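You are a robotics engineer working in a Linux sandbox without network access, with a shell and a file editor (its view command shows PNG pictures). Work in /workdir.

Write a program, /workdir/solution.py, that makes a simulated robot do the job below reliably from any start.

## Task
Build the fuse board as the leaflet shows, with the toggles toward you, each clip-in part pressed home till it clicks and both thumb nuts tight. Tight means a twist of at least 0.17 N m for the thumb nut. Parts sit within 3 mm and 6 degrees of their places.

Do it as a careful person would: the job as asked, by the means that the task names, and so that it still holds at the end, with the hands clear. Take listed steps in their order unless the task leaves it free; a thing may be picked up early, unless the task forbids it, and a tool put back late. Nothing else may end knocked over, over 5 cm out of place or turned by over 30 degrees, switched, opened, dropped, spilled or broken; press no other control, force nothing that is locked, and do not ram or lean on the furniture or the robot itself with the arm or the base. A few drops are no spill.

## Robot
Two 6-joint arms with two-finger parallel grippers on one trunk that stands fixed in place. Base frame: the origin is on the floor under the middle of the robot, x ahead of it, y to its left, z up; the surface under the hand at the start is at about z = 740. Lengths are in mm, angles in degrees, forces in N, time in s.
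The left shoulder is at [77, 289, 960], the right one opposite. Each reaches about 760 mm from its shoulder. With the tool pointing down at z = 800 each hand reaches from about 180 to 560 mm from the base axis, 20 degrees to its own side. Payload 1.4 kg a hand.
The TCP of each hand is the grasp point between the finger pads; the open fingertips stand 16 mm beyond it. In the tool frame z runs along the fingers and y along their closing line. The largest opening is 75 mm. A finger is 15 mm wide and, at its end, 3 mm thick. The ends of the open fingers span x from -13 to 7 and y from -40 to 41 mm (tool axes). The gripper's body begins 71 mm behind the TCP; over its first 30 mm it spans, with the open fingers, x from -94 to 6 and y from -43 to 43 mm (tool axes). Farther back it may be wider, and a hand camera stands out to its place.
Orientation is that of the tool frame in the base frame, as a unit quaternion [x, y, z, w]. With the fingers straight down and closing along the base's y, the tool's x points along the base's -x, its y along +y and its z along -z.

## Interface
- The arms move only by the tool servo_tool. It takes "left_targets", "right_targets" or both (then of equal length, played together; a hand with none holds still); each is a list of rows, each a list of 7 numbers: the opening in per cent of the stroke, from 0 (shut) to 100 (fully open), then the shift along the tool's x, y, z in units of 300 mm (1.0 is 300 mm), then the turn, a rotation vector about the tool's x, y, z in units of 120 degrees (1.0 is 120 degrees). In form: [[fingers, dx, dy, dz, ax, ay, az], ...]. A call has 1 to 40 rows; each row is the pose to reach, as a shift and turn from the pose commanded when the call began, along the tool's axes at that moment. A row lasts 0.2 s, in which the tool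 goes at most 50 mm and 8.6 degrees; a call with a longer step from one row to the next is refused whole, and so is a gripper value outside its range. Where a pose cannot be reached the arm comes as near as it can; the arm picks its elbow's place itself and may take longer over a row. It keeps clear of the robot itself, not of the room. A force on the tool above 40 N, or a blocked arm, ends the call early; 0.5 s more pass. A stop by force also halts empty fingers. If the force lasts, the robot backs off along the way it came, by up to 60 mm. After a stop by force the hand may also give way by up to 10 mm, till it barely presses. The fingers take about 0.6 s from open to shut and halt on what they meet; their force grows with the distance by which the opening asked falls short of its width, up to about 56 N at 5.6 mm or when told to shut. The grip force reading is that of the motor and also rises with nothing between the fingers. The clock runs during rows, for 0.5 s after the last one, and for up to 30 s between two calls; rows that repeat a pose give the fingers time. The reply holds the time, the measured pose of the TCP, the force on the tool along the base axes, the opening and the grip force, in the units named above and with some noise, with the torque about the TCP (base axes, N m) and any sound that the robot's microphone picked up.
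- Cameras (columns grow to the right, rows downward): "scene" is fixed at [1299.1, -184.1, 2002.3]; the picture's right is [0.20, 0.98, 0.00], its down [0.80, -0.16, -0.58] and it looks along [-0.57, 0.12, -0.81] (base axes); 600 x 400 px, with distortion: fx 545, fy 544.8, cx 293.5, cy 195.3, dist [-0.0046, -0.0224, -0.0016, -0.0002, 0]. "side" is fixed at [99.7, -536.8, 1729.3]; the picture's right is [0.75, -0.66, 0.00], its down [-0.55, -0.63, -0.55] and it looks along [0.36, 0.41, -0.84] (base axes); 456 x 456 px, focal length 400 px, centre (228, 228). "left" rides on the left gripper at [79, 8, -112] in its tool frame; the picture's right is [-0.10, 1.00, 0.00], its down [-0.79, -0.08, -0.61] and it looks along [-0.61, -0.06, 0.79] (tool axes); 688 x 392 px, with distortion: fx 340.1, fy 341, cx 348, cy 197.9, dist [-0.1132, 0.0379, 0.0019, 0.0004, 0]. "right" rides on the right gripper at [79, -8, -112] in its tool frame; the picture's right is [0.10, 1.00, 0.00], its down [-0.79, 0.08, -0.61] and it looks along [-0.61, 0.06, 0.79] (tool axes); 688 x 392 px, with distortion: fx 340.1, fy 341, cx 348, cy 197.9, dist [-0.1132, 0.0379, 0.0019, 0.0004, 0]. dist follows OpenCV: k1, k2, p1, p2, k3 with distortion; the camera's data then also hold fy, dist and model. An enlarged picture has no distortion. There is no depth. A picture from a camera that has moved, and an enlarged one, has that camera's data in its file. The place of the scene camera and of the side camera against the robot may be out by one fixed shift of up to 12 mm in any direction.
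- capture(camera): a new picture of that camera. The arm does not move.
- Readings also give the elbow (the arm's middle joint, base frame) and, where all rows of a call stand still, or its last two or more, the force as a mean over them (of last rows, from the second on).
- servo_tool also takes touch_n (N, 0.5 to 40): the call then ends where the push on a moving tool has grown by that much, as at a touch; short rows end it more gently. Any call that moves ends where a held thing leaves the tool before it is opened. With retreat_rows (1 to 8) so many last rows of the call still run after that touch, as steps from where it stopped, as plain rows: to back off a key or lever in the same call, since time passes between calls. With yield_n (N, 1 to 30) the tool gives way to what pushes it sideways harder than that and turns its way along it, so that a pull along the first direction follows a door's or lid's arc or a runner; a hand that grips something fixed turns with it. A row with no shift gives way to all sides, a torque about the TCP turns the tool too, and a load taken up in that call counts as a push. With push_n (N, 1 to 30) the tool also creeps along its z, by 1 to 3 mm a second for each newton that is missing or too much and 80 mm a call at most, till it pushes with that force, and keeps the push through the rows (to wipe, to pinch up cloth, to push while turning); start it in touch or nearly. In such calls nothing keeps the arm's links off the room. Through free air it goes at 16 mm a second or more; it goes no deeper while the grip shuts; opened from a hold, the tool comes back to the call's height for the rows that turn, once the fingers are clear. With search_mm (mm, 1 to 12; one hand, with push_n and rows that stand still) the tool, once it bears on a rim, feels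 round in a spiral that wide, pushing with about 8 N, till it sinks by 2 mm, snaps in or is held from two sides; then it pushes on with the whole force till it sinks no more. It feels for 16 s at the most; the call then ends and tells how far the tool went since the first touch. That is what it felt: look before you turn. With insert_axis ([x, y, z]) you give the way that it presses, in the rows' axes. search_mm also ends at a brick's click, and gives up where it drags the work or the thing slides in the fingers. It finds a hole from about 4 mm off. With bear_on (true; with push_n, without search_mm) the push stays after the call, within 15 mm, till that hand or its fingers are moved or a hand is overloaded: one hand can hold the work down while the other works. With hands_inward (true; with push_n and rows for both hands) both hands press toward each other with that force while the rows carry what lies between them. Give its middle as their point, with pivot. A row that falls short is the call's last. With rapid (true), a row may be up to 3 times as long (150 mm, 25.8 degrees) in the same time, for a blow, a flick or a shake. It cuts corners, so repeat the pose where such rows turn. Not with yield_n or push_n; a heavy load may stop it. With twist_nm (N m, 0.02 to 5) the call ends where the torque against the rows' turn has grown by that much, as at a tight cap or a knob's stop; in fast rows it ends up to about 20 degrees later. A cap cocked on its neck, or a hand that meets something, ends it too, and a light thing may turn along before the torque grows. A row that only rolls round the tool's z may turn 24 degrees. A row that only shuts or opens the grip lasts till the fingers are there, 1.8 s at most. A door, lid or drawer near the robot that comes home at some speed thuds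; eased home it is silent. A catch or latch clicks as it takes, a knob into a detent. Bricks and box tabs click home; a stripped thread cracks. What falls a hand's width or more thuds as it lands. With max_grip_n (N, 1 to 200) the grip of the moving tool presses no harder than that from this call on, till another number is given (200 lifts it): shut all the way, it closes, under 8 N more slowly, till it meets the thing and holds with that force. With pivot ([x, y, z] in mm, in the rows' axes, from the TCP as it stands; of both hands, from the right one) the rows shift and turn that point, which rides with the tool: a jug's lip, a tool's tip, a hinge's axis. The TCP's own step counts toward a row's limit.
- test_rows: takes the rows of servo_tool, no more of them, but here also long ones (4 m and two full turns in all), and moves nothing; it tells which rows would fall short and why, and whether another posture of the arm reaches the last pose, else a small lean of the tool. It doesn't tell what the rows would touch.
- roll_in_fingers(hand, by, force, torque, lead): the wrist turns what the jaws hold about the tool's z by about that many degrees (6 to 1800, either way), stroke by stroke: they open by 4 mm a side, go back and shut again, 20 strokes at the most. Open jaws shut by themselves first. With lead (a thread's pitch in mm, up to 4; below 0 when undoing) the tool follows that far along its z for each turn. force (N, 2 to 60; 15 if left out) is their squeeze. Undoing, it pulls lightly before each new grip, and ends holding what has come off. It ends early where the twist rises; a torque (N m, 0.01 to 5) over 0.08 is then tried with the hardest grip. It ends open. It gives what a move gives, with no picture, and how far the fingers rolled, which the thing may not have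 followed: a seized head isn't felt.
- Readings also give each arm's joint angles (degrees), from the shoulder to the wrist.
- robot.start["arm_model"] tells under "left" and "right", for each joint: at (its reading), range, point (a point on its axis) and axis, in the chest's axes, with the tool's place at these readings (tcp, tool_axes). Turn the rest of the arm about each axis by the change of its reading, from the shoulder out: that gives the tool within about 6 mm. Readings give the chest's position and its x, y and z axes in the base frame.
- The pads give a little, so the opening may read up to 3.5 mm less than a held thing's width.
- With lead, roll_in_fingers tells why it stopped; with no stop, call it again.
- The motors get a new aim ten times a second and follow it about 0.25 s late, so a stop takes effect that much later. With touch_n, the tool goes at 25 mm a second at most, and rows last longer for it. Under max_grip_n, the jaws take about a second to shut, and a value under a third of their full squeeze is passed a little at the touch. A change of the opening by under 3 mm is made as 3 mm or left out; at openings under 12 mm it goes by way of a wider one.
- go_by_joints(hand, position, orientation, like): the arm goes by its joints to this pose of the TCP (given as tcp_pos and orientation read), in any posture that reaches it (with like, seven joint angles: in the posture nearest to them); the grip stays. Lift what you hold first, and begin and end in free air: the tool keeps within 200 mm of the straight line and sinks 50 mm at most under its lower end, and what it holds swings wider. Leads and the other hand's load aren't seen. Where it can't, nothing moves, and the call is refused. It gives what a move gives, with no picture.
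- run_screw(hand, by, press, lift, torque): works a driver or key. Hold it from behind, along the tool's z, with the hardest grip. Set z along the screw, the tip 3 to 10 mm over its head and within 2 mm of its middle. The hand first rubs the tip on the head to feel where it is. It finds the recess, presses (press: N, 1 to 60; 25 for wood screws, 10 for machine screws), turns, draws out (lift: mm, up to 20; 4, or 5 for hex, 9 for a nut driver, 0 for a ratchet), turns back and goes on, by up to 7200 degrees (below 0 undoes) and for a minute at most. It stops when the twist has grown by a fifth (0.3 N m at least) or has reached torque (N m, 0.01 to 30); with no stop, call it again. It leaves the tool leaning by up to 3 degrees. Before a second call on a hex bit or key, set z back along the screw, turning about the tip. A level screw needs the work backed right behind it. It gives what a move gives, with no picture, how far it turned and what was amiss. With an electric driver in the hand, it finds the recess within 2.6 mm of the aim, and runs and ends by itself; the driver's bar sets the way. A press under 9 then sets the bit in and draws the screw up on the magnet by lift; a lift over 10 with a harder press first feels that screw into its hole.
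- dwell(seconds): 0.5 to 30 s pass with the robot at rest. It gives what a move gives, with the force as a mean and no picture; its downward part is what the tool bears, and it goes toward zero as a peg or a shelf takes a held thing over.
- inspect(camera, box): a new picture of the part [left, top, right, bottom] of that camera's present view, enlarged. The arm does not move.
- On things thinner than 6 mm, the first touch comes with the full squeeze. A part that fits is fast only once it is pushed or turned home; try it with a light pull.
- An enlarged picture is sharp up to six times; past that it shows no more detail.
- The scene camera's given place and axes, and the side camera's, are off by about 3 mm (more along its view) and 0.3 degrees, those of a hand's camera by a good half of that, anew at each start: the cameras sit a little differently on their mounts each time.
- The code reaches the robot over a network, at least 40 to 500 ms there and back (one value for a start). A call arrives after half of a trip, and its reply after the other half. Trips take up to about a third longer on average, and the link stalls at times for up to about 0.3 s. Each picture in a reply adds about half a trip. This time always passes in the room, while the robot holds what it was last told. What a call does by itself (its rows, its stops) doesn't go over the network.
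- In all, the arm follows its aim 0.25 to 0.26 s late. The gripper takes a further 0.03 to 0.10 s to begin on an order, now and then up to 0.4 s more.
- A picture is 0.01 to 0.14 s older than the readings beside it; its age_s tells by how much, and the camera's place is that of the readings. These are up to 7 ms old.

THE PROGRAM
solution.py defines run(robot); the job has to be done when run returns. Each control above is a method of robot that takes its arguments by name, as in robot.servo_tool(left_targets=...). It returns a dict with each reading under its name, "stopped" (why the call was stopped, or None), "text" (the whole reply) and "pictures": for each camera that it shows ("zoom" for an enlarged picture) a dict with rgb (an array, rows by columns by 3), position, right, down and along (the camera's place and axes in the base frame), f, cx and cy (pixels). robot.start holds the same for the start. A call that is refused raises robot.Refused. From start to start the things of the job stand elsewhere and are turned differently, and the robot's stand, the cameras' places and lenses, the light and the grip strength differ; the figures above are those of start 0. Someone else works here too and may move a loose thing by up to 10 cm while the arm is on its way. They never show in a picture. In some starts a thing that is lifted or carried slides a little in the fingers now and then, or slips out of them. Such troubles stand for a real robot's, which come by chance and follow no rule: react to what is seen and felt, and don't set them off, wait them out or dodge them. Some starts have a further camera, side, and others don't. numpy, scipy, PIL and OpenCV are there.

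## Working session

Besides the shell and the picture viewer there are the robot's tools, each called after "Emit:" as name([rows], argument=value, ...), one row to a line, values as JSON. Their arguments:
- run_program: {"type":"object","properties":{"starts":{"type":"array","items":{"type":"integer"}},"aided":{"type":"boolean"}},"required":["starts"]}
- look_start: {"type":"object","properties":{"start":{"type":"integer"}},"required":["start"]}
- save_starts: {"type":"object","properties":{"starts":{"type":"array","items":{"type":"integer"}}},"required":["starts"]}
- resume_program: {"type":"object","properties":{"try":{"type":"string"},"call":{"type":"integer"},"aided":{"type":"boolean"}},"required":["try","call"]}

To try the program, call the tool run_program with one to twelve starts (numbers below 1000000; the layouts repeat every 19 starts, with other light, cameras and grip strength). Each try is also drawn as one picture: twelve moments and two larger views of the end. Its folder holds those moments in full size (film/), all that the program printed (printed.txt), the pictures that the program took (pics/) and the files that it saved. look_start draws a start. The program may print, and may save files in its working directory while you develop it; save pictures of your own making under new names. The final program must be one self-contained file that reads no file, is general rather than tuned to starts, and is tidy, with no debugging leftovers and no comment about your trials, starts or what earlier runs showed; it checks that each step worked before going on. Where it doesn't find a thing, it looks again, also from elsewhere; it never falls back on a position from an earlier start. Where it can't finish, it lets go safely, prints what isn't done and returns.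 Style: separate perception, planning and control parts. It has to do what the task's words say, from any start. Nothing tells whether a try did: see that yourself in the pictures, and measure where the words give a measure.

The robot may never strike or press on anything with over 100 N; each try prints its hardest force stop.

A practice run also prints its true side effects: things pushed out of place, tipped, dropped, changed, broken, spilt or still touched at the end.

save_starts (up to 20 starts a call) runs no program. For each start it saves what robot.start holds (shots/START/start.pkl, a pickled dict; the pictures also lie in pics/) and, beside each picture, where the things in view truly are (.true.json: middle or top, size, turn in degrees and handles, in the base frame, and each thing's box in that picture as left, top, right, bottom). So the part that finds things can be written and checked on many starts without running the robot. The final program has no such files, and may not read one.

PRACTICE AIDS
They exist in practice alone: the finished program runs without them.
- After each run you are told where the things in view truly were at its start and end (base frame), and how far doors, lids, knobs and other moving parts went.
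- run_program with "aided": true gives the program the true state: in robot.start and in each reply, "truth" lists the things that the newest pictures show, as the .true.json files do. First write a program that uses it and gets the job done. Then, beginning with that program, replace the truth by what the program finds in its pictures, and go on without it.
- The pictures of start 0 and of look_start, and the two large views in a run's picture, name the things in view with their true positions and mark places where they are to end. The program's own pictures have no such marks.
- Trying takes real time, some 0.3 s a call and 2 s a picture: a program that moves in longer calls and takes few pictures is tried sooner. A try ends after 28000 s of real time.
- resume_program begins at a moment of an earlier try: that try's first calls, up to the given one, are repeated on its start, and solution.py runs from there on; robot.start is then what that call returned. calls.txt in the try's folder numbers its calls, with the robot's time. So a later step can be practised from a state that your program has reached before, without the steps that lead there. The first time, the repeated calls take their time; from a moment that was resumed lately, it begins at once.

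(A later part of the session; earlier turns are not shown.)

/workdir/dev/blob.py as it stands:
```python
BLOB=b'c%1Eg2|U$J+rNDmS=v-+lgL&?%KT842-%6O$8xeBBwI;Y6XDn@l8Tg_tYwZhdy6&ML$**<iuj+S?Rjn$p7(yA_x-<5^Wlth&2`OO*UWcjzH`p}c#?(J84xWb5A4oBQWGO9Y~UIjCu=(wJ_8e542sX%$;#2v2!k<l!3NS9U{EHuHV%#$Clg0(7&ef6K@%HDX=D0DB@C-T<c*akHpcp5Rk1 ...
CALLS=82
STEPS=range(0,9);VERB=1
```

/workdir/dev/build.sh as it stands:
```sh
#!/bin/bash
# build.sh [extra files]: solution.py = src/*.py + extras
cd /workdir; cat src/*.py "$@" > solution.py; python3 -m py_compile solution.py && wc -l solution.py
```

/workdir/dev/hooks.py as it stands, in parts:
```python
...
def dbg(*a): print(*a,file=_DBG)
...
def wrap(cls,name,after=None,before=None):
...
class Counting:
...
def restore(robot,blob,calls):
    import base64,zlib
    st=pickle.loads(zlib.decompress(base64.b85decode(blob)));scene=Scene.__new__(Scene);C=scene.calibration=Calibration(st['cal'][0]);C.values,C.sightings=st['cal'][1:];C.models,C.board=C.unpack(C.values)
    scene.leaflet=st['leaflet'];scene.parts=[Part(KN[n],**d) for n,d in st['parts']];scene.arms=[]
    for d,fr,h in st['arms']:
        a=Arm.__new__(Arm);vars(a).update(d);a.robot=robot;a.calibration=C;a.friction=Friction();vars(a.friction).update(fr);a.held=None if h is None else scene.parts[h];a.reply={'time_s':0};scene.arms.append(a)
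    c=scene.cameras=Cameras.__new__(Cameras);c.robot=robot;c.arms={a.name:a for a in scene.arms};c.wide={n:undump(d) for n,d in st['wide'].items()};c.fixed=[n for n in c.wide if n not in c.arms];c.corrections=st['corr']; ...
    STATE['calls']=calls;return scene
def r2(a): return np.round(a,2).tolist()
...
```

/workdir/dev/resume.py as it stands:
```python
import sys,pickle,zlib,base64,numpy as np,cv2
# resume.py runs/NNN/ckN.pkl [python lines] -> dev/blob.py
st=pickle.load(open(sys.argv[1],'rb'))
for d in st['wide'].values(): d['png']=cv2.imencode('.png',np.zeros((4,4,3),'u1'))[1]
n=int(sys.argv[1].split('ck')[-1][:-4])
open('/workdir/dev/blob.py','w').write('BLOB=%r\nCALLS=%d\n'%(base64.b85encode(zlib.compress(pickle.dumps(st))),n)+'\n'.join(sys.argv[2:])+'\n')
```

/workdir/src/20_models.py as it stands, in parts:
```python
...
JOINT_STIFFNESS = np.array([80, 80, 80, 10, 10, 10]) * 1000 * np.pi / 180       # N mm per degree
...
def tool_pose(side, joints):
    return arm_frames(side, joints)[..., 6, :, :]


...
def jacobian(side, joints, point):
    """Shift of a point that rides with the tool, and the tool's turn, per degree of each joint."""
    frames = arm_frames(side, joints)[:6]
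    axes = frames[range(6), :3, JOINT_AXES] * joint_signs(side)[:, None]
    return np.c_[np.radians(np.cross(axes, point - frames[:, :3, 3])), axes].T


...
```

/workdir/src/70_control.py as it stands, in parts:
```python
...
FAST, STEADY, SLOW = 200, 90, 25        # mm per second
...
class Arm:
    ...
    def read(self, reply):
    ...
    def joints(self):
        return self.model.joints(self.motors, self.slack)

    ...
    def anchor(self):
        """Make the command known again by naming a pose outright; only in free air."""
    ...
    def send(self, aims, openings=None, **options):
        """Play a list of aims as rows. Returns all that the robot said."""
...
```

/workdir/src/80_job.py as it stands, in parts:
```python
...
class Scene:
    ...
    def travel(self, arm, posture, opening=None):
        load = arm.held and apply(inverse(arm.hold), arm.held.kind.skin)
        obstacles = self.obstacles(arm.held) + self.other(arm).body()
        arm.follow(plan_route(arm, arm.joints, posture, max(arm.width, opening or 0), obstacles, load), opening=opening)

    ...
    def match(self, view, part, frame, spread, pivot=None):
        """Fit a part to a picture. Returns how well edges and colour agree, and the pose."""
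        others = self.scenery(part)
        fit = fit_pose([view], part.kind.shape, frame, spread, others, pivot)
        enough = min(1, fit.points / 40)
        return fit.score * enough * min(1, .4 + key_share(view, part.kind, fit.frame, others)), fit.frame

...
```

Emit:
resume_program(try="013_start0", call=82, aided=true)

```text
start 0: the program crashed; ended at 321 s after 93 calls; force stops 0; side effects: none; picture: runs/016_start0/film.png
truly, at the start (base frame, mm): fuse board hood middle [681.0, 383.0, 772.0], turned -62.0 degrees; red toggle main switch middle [704.0, -395.0, 758.0], turned 148.0 degrees; blue toggle safety switch middle [370.0, -521.0, 758.0], turned -96.0 degrees; green toggle breaker middle [506.0, -345.0, 776.0], turned -84.0 degrees; orange toggle breaker middle [446.0, -208.0, 776.0], turned -77.0 degrees; black toggle breaker middle [481.0, -397.0, 776.0], turned -81.0 degrees; black toggle breaker middle [588.0, -390.0, 776.0], turned -90.0 degrees; purple toggle breaker middle [438.0, -269.0, 776.0], turned -67.0 degrees; yellow toggle breaker middle [462.0, -446.0, 776.0], turned -97.0 degrees; end stop middle [600.0, -248.0, 745.0], turned -64.0 degrees; end stop middle [532.0, -199.0, 745.0], turned 172.0 degrees; blue terminal bar middle [273.0, -298.0, 747.0], turned -94.0 degrees; green terminal bar middle [338.0, -160.0, 747.0], turned -74.0 degrees; cable grommet middle [292.0, 272.0, 752.0], turned 15.0 degrees; cable grommet middle [250.0, 376.0, 752.0], turned 55.0 degrees; cable grommet middle [357.0, 4.0, 752.0], turned 35.0 degrees
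truly, at the end (base frame, mm): fuse board hood middle [681.0, 383.0, 772.0], turned -62.0 degrees; red toggle main switch middle [704.0, -395.0, 758.0], turned 148.0 degrees; blue toggle safety switch middle [370.0, -521.0, 758.0], turned -96.0 degrees; green toggle breaker middle [506.0, -345.0, 776.0], turned -84.0 degrees; orange toggle breaker middle [446.0, -208.0, 776.0], turned -77.0 degrees; black toggle breaker middle [481.0, -397.0, 776.0], turned -81.0 degrees; black toggle breaker middle [588.0, -390.0, 776.0], turned -90.0 degrees; purple toggle breaker middle [438.0, -269.0, 776.0], turned -67.0 degrees; yellow toggle breaker middle [462.0, -446.0, 776.0], turned -97.0 degrees; end stop middle [600.0, -248.0, 745.0], turned -64.0 degrees; end stop middle [532.0, -199.0, 745.0], turned 172.0 degrees; blue terminal bar middle [413.0, 48.0, 772.0], turned -90.0 degrees; green terminal bar middle [338.0, -160.0, 747.0], turned -74.0 degrees; cable grommet middle [292.0, 272.0, 752.0], turned 15.0 degrees; cable grommet middle [250.0, 376.0, 752.0], turned 55.0 degrees; cable grommet middle [357.0, 4.0, 752.0], turned 35.0 degrees
Traceback (most recent call last):
  File "solution.py", line 2010, in run
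    try: install(scene,H,kind,seat);break
         ~~~~~~~^^^^^^^^^^^^^^^^^^^
  File "solution.py", line 1990, in install
    try: H.take(part,m)
         ~~~~~~^^^^^^^^
  File "solution.py", line 1823, in take
    self.reach(arm, shift(hover[:3, 3] - (move.start @ hold)[:3, 3]) @ goal, goal, 2)
    ~~~~~~~~~~^^^^^^^^^^^^^^^^^^^^^^^^^^^^^^^^^^^^^^^^^^^^^^^^^^^^^^^^^^^^^^^^^^^^^^^
  File "solution.py", line 1913, in new
    r=old(*a,**k)
  File "solution.py", line 1791, in reach
    raise Trouble(f'the {arm.name} hand does not get where it should')
<run_path>.Trouble: the left hand does not get where it should
```

```bash
cd /workdir; cat runs/016_start0/dbg.txt | cut -c1-200
```

```text
CHECKPOINT 82 t 0
STEP 0 blue terminal bar
MOVE blue terminal bar right hand over 5.5 grip [ 10.6 -15.   11.8] [0. 1. 0.] [-1.  0.  0.] 23.6 goal [341.4  -6.5 930. ]
    match blue terminal bar 0.73 key 0.97 [-1.6  1.1  0.5 -0.4  0.2  0.4] v001
    match blue terminal bar 0.45 key 0.98 [ 6.5  0.6 -0.3  0.   0.1  0.4] v002
    settle 4 [ 0.6  0.2  0.4 -0.1 -0.2 -0.2]
    reach [-0.4 -0.2 -0.5 -0.1 -0.2  0. ] q [ 14.  14. 149.  18.  90. -71.]
    grip right (0, 200) 23.0 56.2
    match blue terminal bar 0.55 key 0.96 [-0.2 -0.5  0.5 -2.   0.7 -0.1] v003
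    match blue terminal bar 0.52 key 0.94 [-0.1  0.   0.3 -1.1 -0.3  0.1] v004
    match blue terminal bar 0.79 key 0.74 [ 1.4 -1.3 -1.3 -2.2  0.1 -0.4] v005
    settle 2 [-0.3 -0.4  0.5 -0.2 -0.   0. ]
    reach [-0.4  1.  -1.  -0.4  0.1  0. ] q [  49.   -1.  120.   30.   73. -102.]
    grip left (0, 200) 13.1 56.2
    grip right (36.0,) 36.1 0.1
    match blue terminal bar 0.39 key 0.85 [ 0.7 -0.6 -1.  -0.7  1.5  0.5] v006
MOVE blue terminal bar left seat 0.4 grip [-26.2  -0.7  25. ] [-0.  0. -1.] [ 1.  0. -0.] 14.1 goal [413.4  46.1 757.1]
    match blue terminal bar 0.45 key 0.96 [-1.6 -0.1  2.   0.4 -2.5 -0.4] v007
    board [-0.3 -0.7 -0.3 -0.2  0.1 -0.1] v008
    settle 4 [ 0.1 -0.7  0.5 -0.   0.3  0. ]
    board [ 0.8 -0.9 -0.6 -0.2  0.  -0.1] v009
    landed [ 0.4 -0.3  1.  -0.3 -0.2 -0. ] [0.3, 0.1, 3.5]
    press 4 [ 0.4 -0.2  0.1 -0.3 -0.2 -0. ] [0.9, -1.2, 7.5] 13.1
    press 8 [ 0.6  0.  -2.  -0.3 -0.3  0. ] [0.2, 1.0, 11.8] 13.1
    press 12 [ 0.3  0.2 -2.6 -0.3 -0.3 -0. ] [0.7, 0.0, 16.0] 13.1
    press 16 [ 0.3  0.4 -3.2 -0.3 -0.4 -0. ] [-1.3, 2.2, 19.6] 13.1
    press 20 [-0.3  0.7 -3.9 -0.3 -0.3 -0.1] [0.1, 1.5, 24.4] 13.1
    press 25 [ 0.8  2.2 -5.5 -0.  -0.6 -0.1] [-0.2, 0.6, 28.3] 13.1
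    press 30 [ 2.3  3.7 -9.8  0.4 -0.9 -0.1] [0.9, -1.3, 32.2] 13.1
    eased [-0.1 -0.5 -1.9 -0.6 -0.4 -0.1] [-0.2, -0.2, 6.7]
    grip left (26.1,) 26.0 0.0
    board [ 0.3 -1.4  0.4 -0.3  0.1 -0.1] v010
    match blue terminal bar 0.71 key 0.94 [-0.6  0.6 -0.6 -0.2  4.3  0.3] v011
  SEATED? [  -0.6   -1.4   -0.5    0.3   -6.7 -179.6]
CHECKPOINT 139 t 244.1
STEP 1 green terminal bar
MOVE green terminal bar left hand over 5.5 grip [ 25.3 -14.8  11.8] [-0.1  1.   0. ] [1.  0.1 0. ] 23.6 goal [379.5 -71.5 951.5]
    match green terminal bar 0.70 key 0.93 [ 0.7 -0.7  2.   0.1  0.3  0.3] v012
    match green terminal bar 0.65 key 0.96 [ 9.1  0.4  0.5 -0.2 -0.   0.4] v013
    settle 4 [-4.   1.  -3.4 -0.3 -0.8  0.1]
    settle 3 [-0.4  0.4  0.1 -0.1 -0.2  0.1]
    settle 2 [-0.5  0.2  0.2 -0.1  0.1  0.4]
    settle 4 [-1.9  1.6 -3.  -0.2 -0.8 -0.3]
```

```bash
cd /workdir; cat dev/mont.py; python3 - <<'E'
import cv2,numpy as np
ims=[cv2.imread('runs/016_start0/v%03d.jpg'%i) for i in (6,7,8,9,10,11)]
ims=[cv2.resize(i,(740,430)) for i in ims]
cv2.imwrite('/tmp/m.jpg',np.vstack([np.hstack(ims[i:i+2]) for i in (0,2,4)]))
E
```

```text
import cv2,sys,numpy as np
def mont(files,cols,out,w=688,h=392,gain=1.4):
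    ims=[]
    for f in files:
        im=cv2.imread(f) if isinstance(f,str) else f
        k=min(w/im.shape[1],h/im.shape[0]);im=cv2.resize(im,None,fx=k,fy=k,interpolation=cv2.INTER_AREA if k<1 else cv2.INTER_CUBIC)
        c=np.zeros((h,w,3),np.uint8);c[:im.shape[0],:im.shape[1]]=np.clip(im[:h,:w]*float(gain),0,255)
        if isinstance(f,str): cv2.putText(c,f.split('/')[-1][:-4],(3,12),0,.45,(0,255,255),1)
        ims.append(c)
    while len(ims)%cols: ims.append(np.zeros((h,w,3),np.uint8))
    cv2.imwrite(out,np.vstack([np.hstack(ims[i:i+cols]) for i in range(0,len(ims),cols)]))
if __name__=='__main__':
    mont(sys.argv[2:],int(sys.argv[1]),'/workdir/dev/a.png')
```

View /tmp/m.jpg

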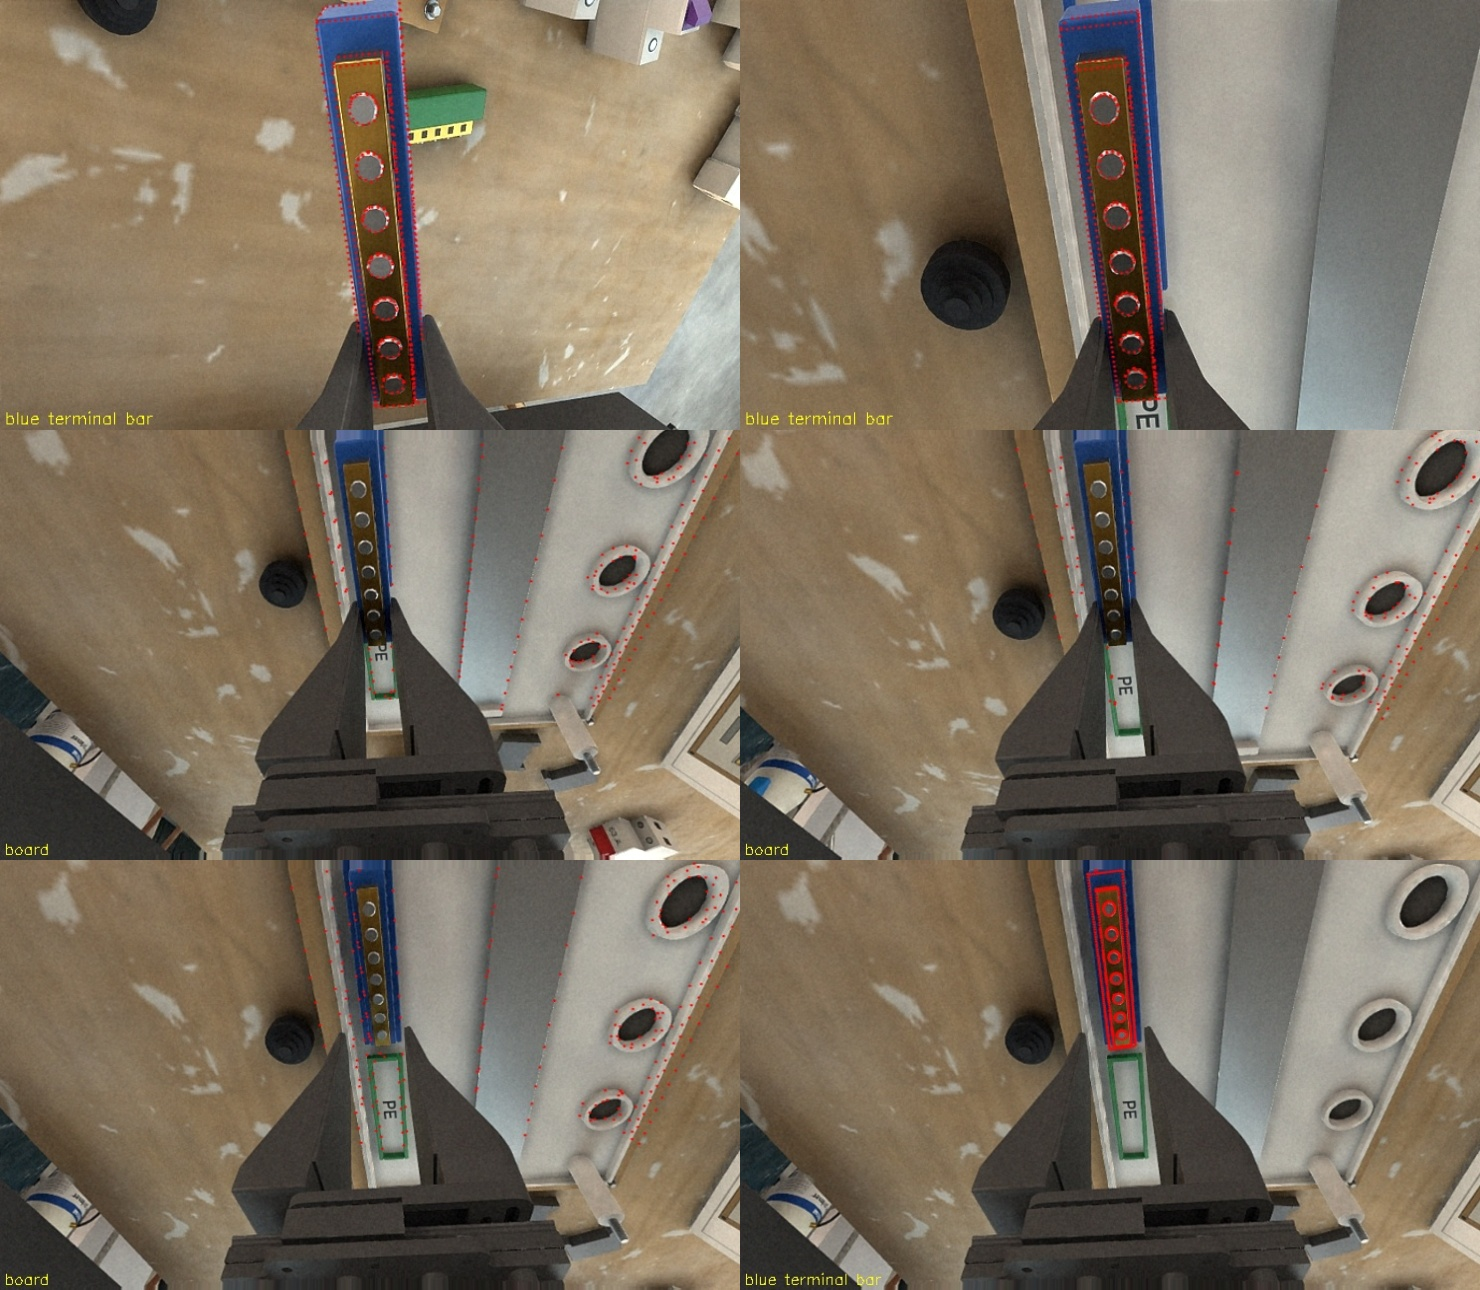

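```bash
cd /workdir; cat > /tmp/x.py <<'E'
def _fol(r,pre,self,path,speed=FAST,*a,**k):
    dbg('   ',speed,'q',self.joints.round(),'miss',r2(self.joints-path[-1]),'lead',r2(self.aim-self.motors),'F',self.reply[self.name+'_ft_force'],self.reply[self.name+'_wrist_torque'])
wrap(Arm,'follow',_fol)
E
python3 dev/resume.py runs/016_start0/ck139.pkl "STEPS=[1];VERB=1"; dev/build.sh dev/hooks.py dev/exp8.py dev/blob.py /tmp/x.py
```

```text
2024 solution.py
```

Emit:
resume_program(try="016_start0", call=139, aided=true)

```text
start 0: the program crashed; ended at 332 s after 42 calls; force stops 0; side effects: none; picture: runs/017_start0/film.png
truly, at the start (base frame, mm): fuse board hood middle [681.0, 383.0, 772.0], turned -62.0 degrees; red toggle main switch middle [704.0, -395.0, 758.0], turned 148.0 degrees; blue toggle safety switch middle [370.0, -521.0, 758.0], turned -96.0 degrees; green toggle breaker middle [506.0, -345.0, 776.0], turned -84.0 degrees; orange toggle breaker middle [446.0, -208.0, 776.0], turned -77.0 degrees; black toggle breaker middle [481.0, -397.0, 776.0], turned -81.0 degrees; black toggle breaker middle [588.0, -390.0, 776.0], turned -90.0 degrees; purple toggle breaker middle [438.0, -269.0, 776.0], turned -67.0 degrees; yellow toggle breaker middle [462.0, -446.0, 776.0], turned -97.0 degrees; end stop middle [600.0, -248.0, 745.0], turned -64.0 degrees; end stop middle [532.0, -199.0, 745.0], turned 172.0 degrees; blue terminal bar middle [273.0, -298.0, 747.0], turned -94.0 degrees; green terminal bar middle [338.0, -160.0, 747.0], turned -74.0 degrees; cable grommet middle [292.0, 272.0, 752.0], turned 15.0 degrees; cable grommet middle [250.0, 376.0, 752.0], turned 55.0 degrees; cable grommet middle [357.0, 4.0,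 752.0], turned 35.0 degrees
truly, at the end (base frame, mm): fuse board hood middle [681.0, 383.0, 772.0], turned -62.0 degrees; red toggle main switch middle [704.0, -395.0, 758.0], turned 148.0 degrees; blue toggle safety switch middle [370.0, -521.0, 758.0], turned -96.0 degrees; green toggle breaker middle [506.0, -345.0, 776.0], turned -84.0 degrees; orange toggle breaker middle [446.0, -208.0, 776.0], turned -77.0 degrees; black toggle breaker middle [481.0, -397.0, 776.0], turned -81.0 degrees; black toggle breaker middle [588.0, -390.0, 776.0], turned -90.0 degrees; purple toggle breaker middle [438.0, -269.0, 776.0], turned -67.0 degrees; yellow toggle breaker middle [462.0, -446.0, 776.0], turned -97.0 degrees; end stop middle [600.0, -248.0, 745.0], turned -64.0 degrees; end stop middle [532.0, -199.0, 745.0], turned 172.0 degrees; blue terminal bar middle [414.0, 47.0, 774.0], turned -91.0 degrees; green terminal bar middle [338.0, -160.0, 747.0], turned -74.0 degrees; cable grommet middle [292.0, 272.0, 752.0], turned 15.0 degrees; cable grommet middle [250.0, 376.0, 752.0], turned 55.0 degrees; cable grommet middle [357.0, 4.0, 752.0], turned 35.0 degrees
Traceback (most recent call last):
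  File "solution.py", line 2010, in run
    try: install(scene,H,kind,seat);break
         ~~~~~~~^^^^^^^^^^^^^^^^^^^
  File "solution.py", line 1990, in install
    try: H.take(part,m)
         ~~~~~~^^^^^^^^
  File "solution.py", line 1823, in take
    self.reach(arm, shift(hover[:3, 3] - (move.start @ hold)[:3, 3]) @ goal, goal, 2)
    ~~~~~~~~~~^^^^^^^^^^^^^^^^^^^^^^^^^^^^^^^^^^^^^^^^^^^^^^^^^^^^^^^^^^^^^^^^^^^^^^^
  File "solution.py", line 1913, in new
    r=old(*a,**k)
  File "solution.py", line 1791, in reach
    raise Trouble(f'the {arm.name} hand does not get where it should')
<run_path>.Trouble: the left hand does not get where it should
```

```bash
cd /workdir; cat runs/017_start0/dbg.txt | cut -c1-200 | head -50
```

```text
CHECKPOINT 139 t 0
STEP 1 green terminal bar
MOVE green terminal bar left hand over 5.5 grip [ 25.3 -14.8  11.8] [-0.1  1.   0. ] [1.  0.1 0. ] 23.6 goal [379.5 -71.5 951.5]
    200 q [ 59.  68.  40.  65.  87. -16.] miss [0.35, -0.16, 0.42, 0.06, -0.24, 0.04] lead [-0.0, 1.56, 0.56, -1.61, -0.84, 0.56] F [-0.9, 2.4, 1.0] [0.07, -0.02, -0.05]
    match green terminal bar 0.69 key 0.92 [ 1.  -0.4  1.6  0.1  0.3  0.3] v001
    match green terminal bar 0.60 key 0.94 [ 9.3  0.4 -0.5 -0.3  0.   0.5] v002
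    90 q [ 57.  68.  37.  68.  87. -17.] miss [-0.24, -0.28, 0.43, -0.55, 0.25, -0.46] lead [-0.37, 1.79, -1.5, 1.64, -1.16, -0.45] F [-3.7, 6.0, 0.8] [-0.03, -0.09, 0.03]
    25 q [ 58.  68.  39.  66.  87. -16.] miss [-0.36, -0.57, 1.23, -0.82, -0.01, -0.32] lead [0.47, 2.09, -0.54, -0.76, 1.24, 0.89] F [-1.3, 3.8, 1.0] [-0.04, 0.11, -0.04]
    90 q [ 58.  68.  37.  69.  87. -16.] miss [-0.11, 0.4, 0.5, -0.05, 0.24, 0.04] lead [-0.31, -1.19, -1.57, 1.57, -1.15, -0.79] F [-1.6, 2.0, -2.8] [-0.06, -0.12, 0.04]
    25 q [ 59.  70.  36.  68.  87. -15.] miss [0.06, 1.04, -1.13, 1.06, 0.18, 0.08] lead [0.36, 0.97, 1.82, -1.94, 1.06, 0.76] F [0.6, -0.6, 1.1] [0.05, 0.09, -0.02]
    90 q [ 57.  69.  37.  69.  87. -16.] miss [-0.22, 1.2, 0.43, 0.53, 0.04, -0.16] lead [-0.23, -2.4, 0.26, 0.53, -1.01, -0.62] F [3.5, -6.3, -0.9] [-0.03, -0.07, 0.02]
    25 q [ 59.  69.  37.  67.  87. -15.] miss [0.1, 0.1, 0.01, 0.15, 0.07, -0.01] lead [0.28, -1.3, 0.68, -1.79, 1.04, 0.8] F [3.3, -4.0, 0.3] [0.03, 0.09, 0.0]
    90 q [ 57.  69.  36.  69.  87. -16.] miss [-0.18, 0.81, -0.64, 0.21, 0.03, -0.06] lead [-0.3, -2.01, -0.43, 0.79, -1.03, -0.72] F [-0.8, 1.2, -1.4] [0.0, -0.11, 0.04]
    25 q [ 58.  69.  39.  66.  87. -16.] miss [-0.09, -0.1, 1.51, -1.14, -0.14, -0.11] lead [0.4, 1.36, -0.82, -0.61, 1.2, 0.91] F [-0.6, 1.6, 0.4] [-0.01, 0.09, -0.06]
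    settle 4 [2.5 0.1 5.5 0.2 0.2 0. ]
    40 q [ 59.  73.  36.  62.  87. -15.] miss [-0.03, -0.28, -1.68, 0.25, 0.15, -0.01] lead [0.4, 1.54, -0.22, -1.18, 1.0, 0.88] F [-0.6, 0.6, 1.3] [0.08, 0.09, -0.06]
    90 q [ 58.  70.  37.  67.  87. -16.] miss [-0.21, 0.99, -0.77, -0.23, -0.06, -0.16] lead [-0.24, -2.11, 0.14, 1.67, -0.88, -0.57] F [4.1, -8.5, -1.2] [-0.06, -0.08, 0.05]
    90 q [ 58.  70.  37.  69.  87. -16.] miss [-0.13, 1.66, 0.2, 0.53, 0.15, 0.04] lead [-0.32, -2.78, -0.03, 0.92, -1.08, -0.77] F [0.6, -3.0, -0.8] [-0.02, -0.05, 0.06]
    25 q [ 58.  70.  37.  67.  87. -15.] miss [-0.13, 0.75, -0.41, -0.05, -0.03, -0.02] lead [0.5, -1.87, -0.21, -0.94, 1.18, 0.89] F [4.2, -7.5, -0.3] [0.04, 0.1, -0.04]
    90 q [ 58.  69.  37.  69.  87. -16.] miss [-0.03, 0.82, 0.18, 0.53, 0.25, 0.14] lead [-0.36, -2.67, -0.73, 0.94, -1.17, -0.86] F [-0.5, -1.8, -2.2] [-0.04, -0.09, 0.06]
    25 q [ 59.  69.  37.  68.  87. -15.] miss [0.05, 0.15, -0.83, 1.05, -0.02, 0.08] lead [0.43, 1.17, 0.55, -1.99, 1.2, 0.81] F [-2.2, 2.9, 1.0] [0.03, 0.09, -0.05]
    90 q [ 58.  69.  36.  70.  87. -16.] miss [-0.01, 1.03, -0.94, 1.0, 0.14, -0.26] lead [-0.4, -2.88, 1.45, 0.03, -1.06, -0.5] F [4.7, -7.8, -0.2] [-0.01, -0.08, 0.06]
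    25 q [ 59.  68.  36.  67.  87. -15.] miss [0.05, -0.71, -1.37, 0.58, 0.08, 0.08] lead [0.39, -2.14, 1.68, -2.27, 1.11, 0.75] F [4.8, -6.5, 1.2] [0.01, 0.07, -0.07]
    90 q [ 58.  68.  38.  68.  87. -16.] miss [-0.06, -0.04, 1.67, -1.01, 0.33, 0.14] lead [-0.37, -1.81, -0.41, 1.8, -1.28, -0.94] F [3.2, -5.4, -0.7] [-0.02, -0.1, 0.05]
    25 q [ 59.  69.  38.  66.  87. -15.] miss [0.09, 0.2, 0.5, -0.54, 0.07, 0.09] lead [0.32, 1.12, -0.19, -1.55, 1.07, 0.68] F [-1.5, 3.8, 0.6] [0.01, 0.13, -0.05]
    settle 4 [ 0.8 -0.7  3.9 -0.   0.2 -0. ]
    40 q [ 59.  73.  38.  62.  87. -15.] miss [-0.04, -0.5, 0.24, -0.11, 0.06, -0.1] lead [0.39, 1.64, -0.38, -1.61, 1.05, 0.82] F [-1.7, 3.5, 0.3] [0.04, 0.08, -0.05]
    90 q [ 58.  69.  38.  67.  87. -15.] miss [-0.2, 0.51, 0.77, -0.04, 0.17, 0.19] lead [-0.26, -2.36, -0.92, 1.07, 0.96, 0.71] F [-1.6, -0.7, -2.5] [-0.06, 0.01, -0.04]
    90 q [ 57.  68.  37.  69.  87. -16.] miss [-0.28, 0.04, -0.0, 0.14, 0.03, -0.15] lead [-0.18, -1.89, -0.14, 0.89, -0.98, -0.67] F [3.5, -7.3, -0.2] [0.03, -0.07, 0.06]
    25 q [ 58.  69.  39.  66.  87. -16.] miss [-0.03, -0.22, 1.47, -0.37, -0.13, -0.12] lead [0.37, 1.48, -0.26, -1.32, 1.26, 0.83] F [-2.3, 5.9, 0.2] [0.0, 0.07, -0.05]
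    90 q [ 57.  69.  36.  68.  87. -16.] miss [-0.22, 0.66, -0.08, -0.15, 0.04, -0.16] lead [-0.23, -2.41, -0.58, 1.35, -0.93, -0.61] F [1.4, -2.2, -2.3] [-0.07, -0.07, 0.08]
    25 q [ 58.  68.  37.  66.  87. -16.] miss [-0.11, -0.38, -0.11, -0.42, -0.13, -0.11] lead [0.48, 1.99, 0.05, -0.97, 1.38, 0.92] F [0.4, 0.6, 0.8] [0.0, 0.09, -0.05]
    90 q [ 58.  68.  36.  68.  87. -16.] miss [-0.06, 0.26, -0.41, -0.28, 0.42, -0.05] lead [-0.35, -2.01, -0.22, 1.67, -1.25, -0.67] F [2.1, -4.3, -1.4] [-0.04, -0.11, 0.06]
    25 q [ 59.  69.  37.  68.  87. -16.] miss [0.07, 0.38, -0.4, 0.96, 0.18, -0.12] lead [0.38, 1.06, 0.43, -2.05, 1.16, 1.0] F [-2.5, 5.5, 0.4] [0.02, 0.08, -0.06]
    90 q [ 58.  68.  37.  68.  87. -16.] miss [-0.01, 0.24, 0.42, -0.34, 0.44, -0.06] lead [-0.42, -2.17, -0.87, 1.33, -1.27, -0.62] F [1.3, -2.5, -1.9] [-0.06, -0.1, 0.04]
    25 q [ 58.  69.  37.  66.  87. -15.] miss [-0.11, -0.31, -0.31, -0.45, 0.17, 0.29] lead [0.51, 1.45, 0.61, -1.3, 1.17, 0.68] F [0.1, -0.3, 1.5] [0.01, 0.08, -0.04]
    settle 4 [-4.1  2.3 -3.4 -0.5 -1.  -0.3]
    40 q [ 59.  73.  38.  62.  87. -15.] miss [0.1, -0.69, 0.65, -0.51, 0.12, 0.3] lead [0.38, 2.04, -1.11, -0.93, -1.04, 0.48] F [-2.6, 5.2, 1.7] [0.11, 0.0, -0.06]
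    90 q [ 58.  69.  37.  67.  87. -16.] miss [-0.12, 0.48, -0.31, 0.43, 0.04, -0.16] lead [-0.27, -2.18, -0.15, 0.81, -0.87, -0.63] F [-0.3, -1.1, -2.2] [-0.04, -0.07, 0.11]
    90 q [ 58.  69.  37.  69.  87. -16.] miss [-0.16, 0.65, 0.07, 0.4, 0.16, -0.06] lead [-0.22, -2.35, -0.53, 0.85, -0.99, -0.73] F [-0.8, -0.3, -2.6] [-0.01, -0.07, 0.04]
    25 q [ 58.  69.  37.  67.  87. -15.] miss [-0.03, -0.05, -0.63, 0.45, 0.17, -0.02] lead [0.51, 1.57, 0.93, -1.77, 1.17, 0.79] F [-0.2, 1.5, 2.5] [0.05, 0.07, -0.07]
    90 q [ 58.  68.  37.  69.  87. -17.] miss [-0.09, 0.24, 0.88, -0.08, 0.03, -0.36] lead [-0.28, -1.94, -1.01, 1.11, -0.96, -0.43] F [-1.1, 2.0, -2.3] [-0.02, -0.08, 0.04]
    25 q [ 59.  70.  36.  67.  87. -15.] miss [0.03, 0.94, -1.4, -0.3, -0.11, 0.08] lead [0.47, 0.57, 0.47, -1.39, 1.3, 0.7] F [1.0, -1.0, 1.2] [0.02, 0.08, -0.03]
    90 q [ 57.  68.  38.  68.  86. -17.] miss [-0.24, -0.28, 1.38, -0.28, -0.05, -0.46] lead [-0.14, -1.91, -0.53, 1.43, -0.82, -0.36] F [1.3, -2.0, -0.9] [-0.04, -0.12, 0.1]
    25 q [ 59.  68.  37.  67.  87. -16.] miss [0.08, -0.6, 0.1, 0.26, 0.07, -0.22] lead [0.41, 1.31, -0.24, -1.74, 1.19, 0.94] F [-4.7, 7.9, -0.4] [0.0, 0.08, -0.07]
    90 q [ 58.  68.  36.  69.  87. -16.] miss [-0.04, 0.36, -0.7, 0.12, 0.15, -0.26] lead [-0.38, -2.3, 0.47, 0.92, -1.05, -0.47] F [4.3, -8.0, -1.1] [0.01, -0.05, 0.06]
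    25 q [ 59.  68.  39.  66.  88. -15.] miss [0.1, -0.6, 1.32, -0.61, 0.26, 0.19] lead [0.33, 1.73, -0.49, -1.04, 0.95, 0.69] F [-0.8, 2.6, 0.7] [0.06, 0.11, -0.06]
    settle 4 [ 1.6 -0.7  0.4 -0.2  0.2 -0.1]
    40 q [ 59.  73.  38.  63.  87. -15.] miss [-0.03, -0.05, 0.23, 0.44, -0.18, 0.09] lead [0.27, 1.61, -0.71, -1.67, -0.83, 0.59] F [-4.7, 7.7, 0.7] [0.09, 0.0, -0.03]
    90 q [ 58.  69.  38.  67.  87. -15.] miss [-0.19, 0.58, 0.23, -0.32, -0.03, -0.05] lead [-0.26, -2.25, -0.79, 1.56, 1.06, -0.75] F [1.4, -3.5, -1.6] [-0.09, 0.02, 0.03]
```

```bash
cd /workdir; cat > dev/ana17.py <<'E'
exec(open('/workdir/dev/tools.py').read())
import re
rows=[]
for l in open(sys.argv[1]):
    m=re.match(r'\s+(\d+) q \[(.*?)\] miss (\[.*?\]) lead (\[.*?\]) F (\[.*?\]) (\[.*?\])',l)
    if not m: continue
    q=np.array([float(x) for x in m[2].split()]);lead,F,T=(np.array(eval(m[i])) for i in (4,5,6))
    J=jacobian(1,q,tool_pose(1,q)[:3,3]);tau=J[:3].T@F*180/np.pi+J[3:].T@T*1000
    est=-tau/JOINT_STIFFNESS
    rows.append(est-lead)
    if len(rows)<16: print(m[1],lead,est,est-lead,'tool',J[:3]@(est-lead))
print(np.mean(rows,0),np.std(rows,0))
E
python3 dev/ana17.py runs/017_start0/dbg.txt
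```

```text
200 [-0.    1.56  0.56 -1.61 -0.84  0.56] [ 0.14  0.02 -0.34 -3.88 -0.74  0.24] [ 0.14 -1.54 -0.9  -2.27  0.1  -0.32] tool [  8.84 -16.03  16.29]
90 [-0.37  1.79 -1.5   1.64 -1.16 -0.45] [ 0.1  -0.43 -1.07 -9.49 -0.55 -0.6 ] [  0.47  -2.22   0.43 -11.13   0.61  -0.15] tool [ 26.09 -44.37  14.6 ]
25 [ 0.47  2.09 -0.54 -0.76  1.24  0.89] [ 0.31 -0.12 -0.57 -5.68 -0.22  0.08] [-0.16 -2.21 -0.03 -4.92 -1.46 -0.81] tool [ 12.63 -24.44  17.59]
90 [-0.31 -1.19 -1.57  1.57 -1.15 -0.79] [-0.07 -1.15 -0.84 -2.63 -0.09 -0.39] [ 0.24  0.04  0.73 -4.2   1.06  0.4 ] tool [  8.3  -11.95  -4.45]
25 [ 0.36  0.97  1.82 -1.94  1.06  0.76] [0.06 0.41 0.27 0.53 0.09 0.15] [-0.3  -0.56 -1.55  2.47 -0.97 -0.61] tool [-0.76  1.82 11.73]
90 [-0.23 -2.4   0.26  0.53 -1.01 -0.62] [-0.18  0.55  1.2  10.5   0.25  0.32] [0.05 2.95 0.94 9.97 1.26 0.94] tool [-27.78  47.45 -24.64]
25 [ 0.28 -1.3   0.68 -1.79  1.04  0.8 ] [ 0.27  0.64  0.93  6.74 -0.38  0.46] [-0.01  1.94  0.25  8.53 -1.42 -0.34] tool [-25.25  34.7  -15.64]
90 [-0.3  -2.01 -0.43  0.79 -1.03 -0.72] [ 0.03 -0.6  -0.45 -1.54 -0.51 -0.25] [ 0.33  1.41 -0.02 -2.33  0.52  0.47] tool [  1.91  -6.03 -12.42]
25 [ 0.4   1.36 -0.82 -0.61  1.2   0.91] [ 0.08 -0.09 -0.28 -2.6   0.17  0.24] [-0.32 -1.45  0.54 -1.99 -1.03 -0.67] tool [ 5.71 -8.66  9.3 ]
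40 [ 0.4   1.54 -0.22 -1.18  1.    0.88] [-0.12  0.27 -0.01 -1.84  0.43  0.16] [-0.52 -1.27  0.21 -0.66 -0.57 -0.72] tool [ 6.25 -3.47 10.08]
90 [-0.24 -2.11  0.14  1.67 -0.88 -0.57] [-0.36  0.78  1.6  13.76  0.79  0.18] [-0.12  2.89  1.46 12.09  1.67  0.75] tool [-30.79  59.33 -26.66]
90 [-0.32 -2.78 -0.03  0.92 -1.08 -0.77] [-0.35  0.1   0.43  4.35  0.85 -0.37] [-0.03  2.88  0.46  3.43  1.93  0.4 ] tool [ -8.61  24.23 -24.03]
25 [ 0.5  -1.87 -0.21 -0.94  1.18  0.89] [-0.19  0.87  1.47 11.52  0.8   0.63] [-0.69  2.74  1.68 12.46 -0.38 -0.26] tool [-31.97  60.92 -26.25]
90 [-0.36 -2.67 -0.73  0.94 -1.17 -0.86] [-0.45 -0.55 -0.08  2.49  1.02 -0.52] [-0.09  2.12  0.65  1.55  2.19  0.34] tool [ -2.34  16.76 -19.58]
25 [ 0.43  1.17  0.55 -1.99  1.2   0.81] [-0.17 -0.12 -0.54 -5.57  0.73 -0.11] [-0.6  -1.29 -1.09 -3.58 -0.47 -0.92] tool [ 16.18 -18.03  14.2 ]
[-0.08  0.41  0.16  0.89  0.06 -0.1 ] [0.29 2.04 0.84 6.77 1.18 0.63]
```

```bash
cd /workdir; cat > /tmp/x.py <<'E'
def run(robot):
    robot=Counting(robot);scene=restore(robot,BLOB,CALLS);a=scene.arms[0]
    for q3 in (37,60):
        q=np.array([10,55,q3,100-q3-15,90,0.])
        scene.travel(a,q);a.anchor();dbg('anchored',a.motors,r2(a.aim-a.motors))
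        for d in ([0,0,1,0,0,0],[0,0,-1,0,0,0],[0,-.5,1,-.5,0,0],[0,.5,-1,.5,0,0]):
            for k in range(4):
                a.send(np.linspace(a.aim,a.aim+np.array(d)*2.,5)[[1,2,3,4,4]]);dbg(d,r2(a.motors[1:4]),'lead',r2((a.aim-a.motors)[1:4]),a.reply['left_ft_force'])
E
python3 dev/resume.py runs/016_start0/ck139.pkl "VERB=1"; dev/build.sh dev/hooks.py dev/exp8.py dev/blob.py /tmp/x.py
```

```text
2029 solution.py
```

Emit:
resume_program(try="016_start0", call=139, aided=true)

```text
start 0: the program ran to its end; ended at 305 s after 37 calls; force stops 0; side effects: none; picture: runs/018_start0/film.png
truly, at the start (base frame, mm): fuse board hood middle [681.0, 383.0, 772.0], turned -62.0 degrees; red toggle main switch middle [704.0, -395.0, 758.0], turned 148.0 degrees; blue toggle safety switch middle [370.0, -521.0, 758.0], turned -96.0 degrees; green toggle breaker middle [506.0, -345.0, 776.0], turned -84.0 degrees; orange toggle breaker middle [446.0, -208.0, 776.0], turned -77.0 degrees; black toggle breaker middle [481.0, -397.0, 776.0], turned -81.0 degrees; black toggle breaker middle [588.0, -390.0, 776.0], turned -90.0 degrees; purple toggle breaker middle [438.0, -269.0, 776.0], turned -67.0 degrees; yellow toggle breaker middle [462.0, -446.0, 776.0], turned -97.0 degrees; end stop middle [600.0, -248.0, 745.0], turned -64.0 degrees; end stop middle [532.0, -199.0, 745.0], turned 172.0 degrees; blue terminal bar middle [273.0, -298.0, 747.0], turned -94.0 degrees; green terminal bar middle [338.0, -160.0, 747.0], turned -74.0 degrees; cable grommet middle [292.0, 272.0, 752.0], turned 15.0 degrees; cable grommet middle [250.0, 376.0, 752.0], turned 55.0 degrees; cable grommet middle [357.0, 4.0, 752.0], turned 35.0 degrees
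truly, at the end (base frame, mm): fuse board hood middle [681.0, 383.0, 772.0], turned -62.0 degrees; red toggle main switch middle [704.0, -395.0, 758.0], turned 148.0 degrees; blue toggle safety switch middle [370.0, -521.0, 758.0], turned -96.0 degrees; green toggle breaker middle [506.0, -345.0, 776.0], turned -84.0 degrees; orange toggle breaker middle [446.0, -208.0, 776.0], turned -77.0 degrees; black toggle breaker middle [481.0, -397.0, 776.0], turned -81.0 degrees; black toggle breaker middle [588.0, -390.0, 776.0], turned -90.0 degrees; purple toggle breaker middle [438.0, -269.0, 776.0], turned -67.0 degrees; yellow toggle breaker middle [462.0, -446.0, 776.0], turned -97.0 degrees; end stop middle [600.0, -248.0, 745.0], turned -64.0 degrees; end stop middle [532.0, -199.0, 745.0], turned 172.0 degrees; blue terminal bar middle [414.0, 47.0, 774.0], turned -91.0 degrees; green terminal bar middle [338.0, -160.0, 747.0], turned -74.0 degrees; cable grommet middle [292.0, 272.0, 752.0], turned 15.0 degrees; cable grommet middle [250.0, 376.0, 752.0], turned 55.0 degrees; cable grommet middle [357.0, 4.0, 752.0], turned 35.0 degrees
```

```bash
cd /workdir; cat runs/018_start0/dbg.txt | cut -c1-200 | head -50
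```

```text
anchored [ 9.8 54.  35.3 47.8 88.9  0.2] [-0.06, -0.13, 0.06, -0.04, -0.11, 0.0]
[0, 0, 1, 0, 0, 0] [54.12, 37.61, 47.99] lead [-0.28, -0.23, -0.19] [4.0, -0.2, -0.2]
[0, 0, 1, 0, 0, 0] [54.21, 39.5, 48.1] lead [-0.36, -0.12, -0.29] [0.2, -0.2, 0.8]
[0, 0, 1, 0, 0, 0] [54.26, 41.37, 48.19] lead [-0.41, 0.01, -0.38] [-3.3, -0.2, -0.5]
[0, 0, 1, 0, 0, 0] [54.37, 43.0, 48.22] lead [-0.52, 0.38, -0.41] [-0.4, -0.8, -0.7]
[0, 0, -1, 0, 0, 0] [54.31, 42.29, 48.18] lead [-0.46, -0.91, -0.37] [-4.1, 1.0, -1.7]
[0, 0, -1, 0, 0, 0] [54.18, 40.47, 48.08] lead [-0.33, -1.1, -0.27] [-2.6, 0.9, -1.1]
[0, 0, -1, 0, 0, 0] [54.1, 36.99, 47.99] lead [-0.25, 0.39, -0.18] [-1.2, -0.2, -0.5]
[0, 0, -1, 0, 0, 0] [53.98, 35.62, 47.94] lead [-0.14, -0.24, -0.13] [1.2, 0.0, 0.1]
[0, -0.5, 1, -0.5, 0, 0] [54.0, 35.91, 47.91] lead [-1.15, 1.47, -1.11] [5.6, -1.0, 2.1]
[0, -0.5, 1, -0.5, 0, 0] [54.07, 38.51, 47.23] lead [-2.22, 0.87, -1.43] [8.7, -1.5, 2.4]
[0, -0.5, 1, -0.5, 0, 0] [53.47, 40.26, 46.37] lead [-2.62, 1.12, -1.56] [9.1, -1.7, 1.6]
[0, -0.5, 1, -0.5, 0, 0] [52.31, 42.39, 45.29] lead [-2.46, 0.98, -1.48] [10.1, -2.3, 1.1]
[0, 0.5, -1, 0.5, 0, 0] [52.28, 42.46, 45.27] lead [-1.43, -1.09, -0.46] [1.9, -0.1, -0.3]
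[0, 0.5, -1, 0.5, 0, 0] [52.26, 41.11, 45.18] lead [-0.41, -1.73, 0.63] [-3.0, 0.5, -1.6]
[0, 0.5, -1, 0.5, 0, 0] [52.18, 39.41, 45.13] lead [0.67, -2.03, 1.67] [-6.1, 1.4, -3.1]
[0, 0.5, -1, 0.5, 0, 0] [52.12, 37.53, 45.83] lead [1.73, -2.15, 1.98] [-8.0, 2.3, -2.3]
anchored [10.1 54.4 59.3 25.2 88.9  0.6] [0.09, 0.12, -0.0, -0.01, 0.0, 0.1]
[0, 0, 1, 0, 0, 0] [54.39, 60.82, 25.22] lead [0.11, 0.45, -0.06] [3.4, -0.9, 0.7]
[0, 0, 1, 0, 0, 0] [54.43, 63.02, 25.21] lead [0.08, 0.25, -0.04] [3.4, -0.4, 1.1]
[0, 0, 1, 0, 0, 0] [54.5, 64.6, 25.3] lead [0.0, 0.66, -0.14] [2.6, -0.7, -0.4]
[0, 0, 1, 0, 0, 0] [54.52, 66.52, 25.31] lead [-0.02, 0.74, -0.15] [3.5, -0.5, 0.4]
[0, 0, -1, 0, 0, 0] [54.5, 66.5, 25.3] lead [-0.0, -1.24, -0.14] [-4.5, 0.8, -0.6]
[0, 0, -1, 0, 0, 0] [54.47, 64.4, 25.27] lead [0.03, -1.13, -0.1] [-3.0, 1.4, -1.2]
[0, 0, -1, 0, 0, 0] [54.39, 62.29, 25.19] lead [0.12, -1.02, -0.03] [-4.8, 1.0, 0.1]
[0, 0, -1, 0, 0, 0] [54.34, 60.27, 25.19] lead [0.16, -1.0, -0.03] [-1.2, 0.4, -0.6]
[0, -0.5, 1, -0.5, 0, 0] [54.32, 60.51, 25.2] lead [-0.82, 0.76, -1.04] [6.4, -0.9, 0.6]
[0, -0.5, 1, -0.5, 0, 0] [54.29, 62.6, 24.41] lead [-1.78, 0.66, -1.25] [6.2, -1.2, -0.2]
[0, -0.5, 1, -0.5, 0, 0] [53.76, 64.71, 23.39] lead [-2.26, 0.55, -1.22] [8.2, -0.3, 0.0]
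[0, -0.5, 1, -0.5, 0, 0] [52.99, 66.38, 22.39] lead [-2.48, 0.88, -1.23] [7.3, -2.3, -0.9]
[0, 0.5, -1, 0.5, 0, 0] [52.99, 66.38, 22.39] lead [-1.48, -1.12, -0.23] [-0.6, 0.2, -1.6]
[0, 0.5, -1, 0.5, 0, 0] [53.01, 65.1, 22.4] lead [-0.51, -1.84, 0.76] [-3.3, 0.6, -2.3]
[0, 0.5, -1, 0.5, 0, 0] [53.0, 63.0, 22.4] lead [0.51, -1.73, 1.77] [-5.6, 1.9, -1.1]
[0, 0.5, -1, 0.5, 0, 0] [53.01, 60.91, 23.3] lead [1.49, -1.64, 1.86] [-6.5, 1.2, -0.9]
```

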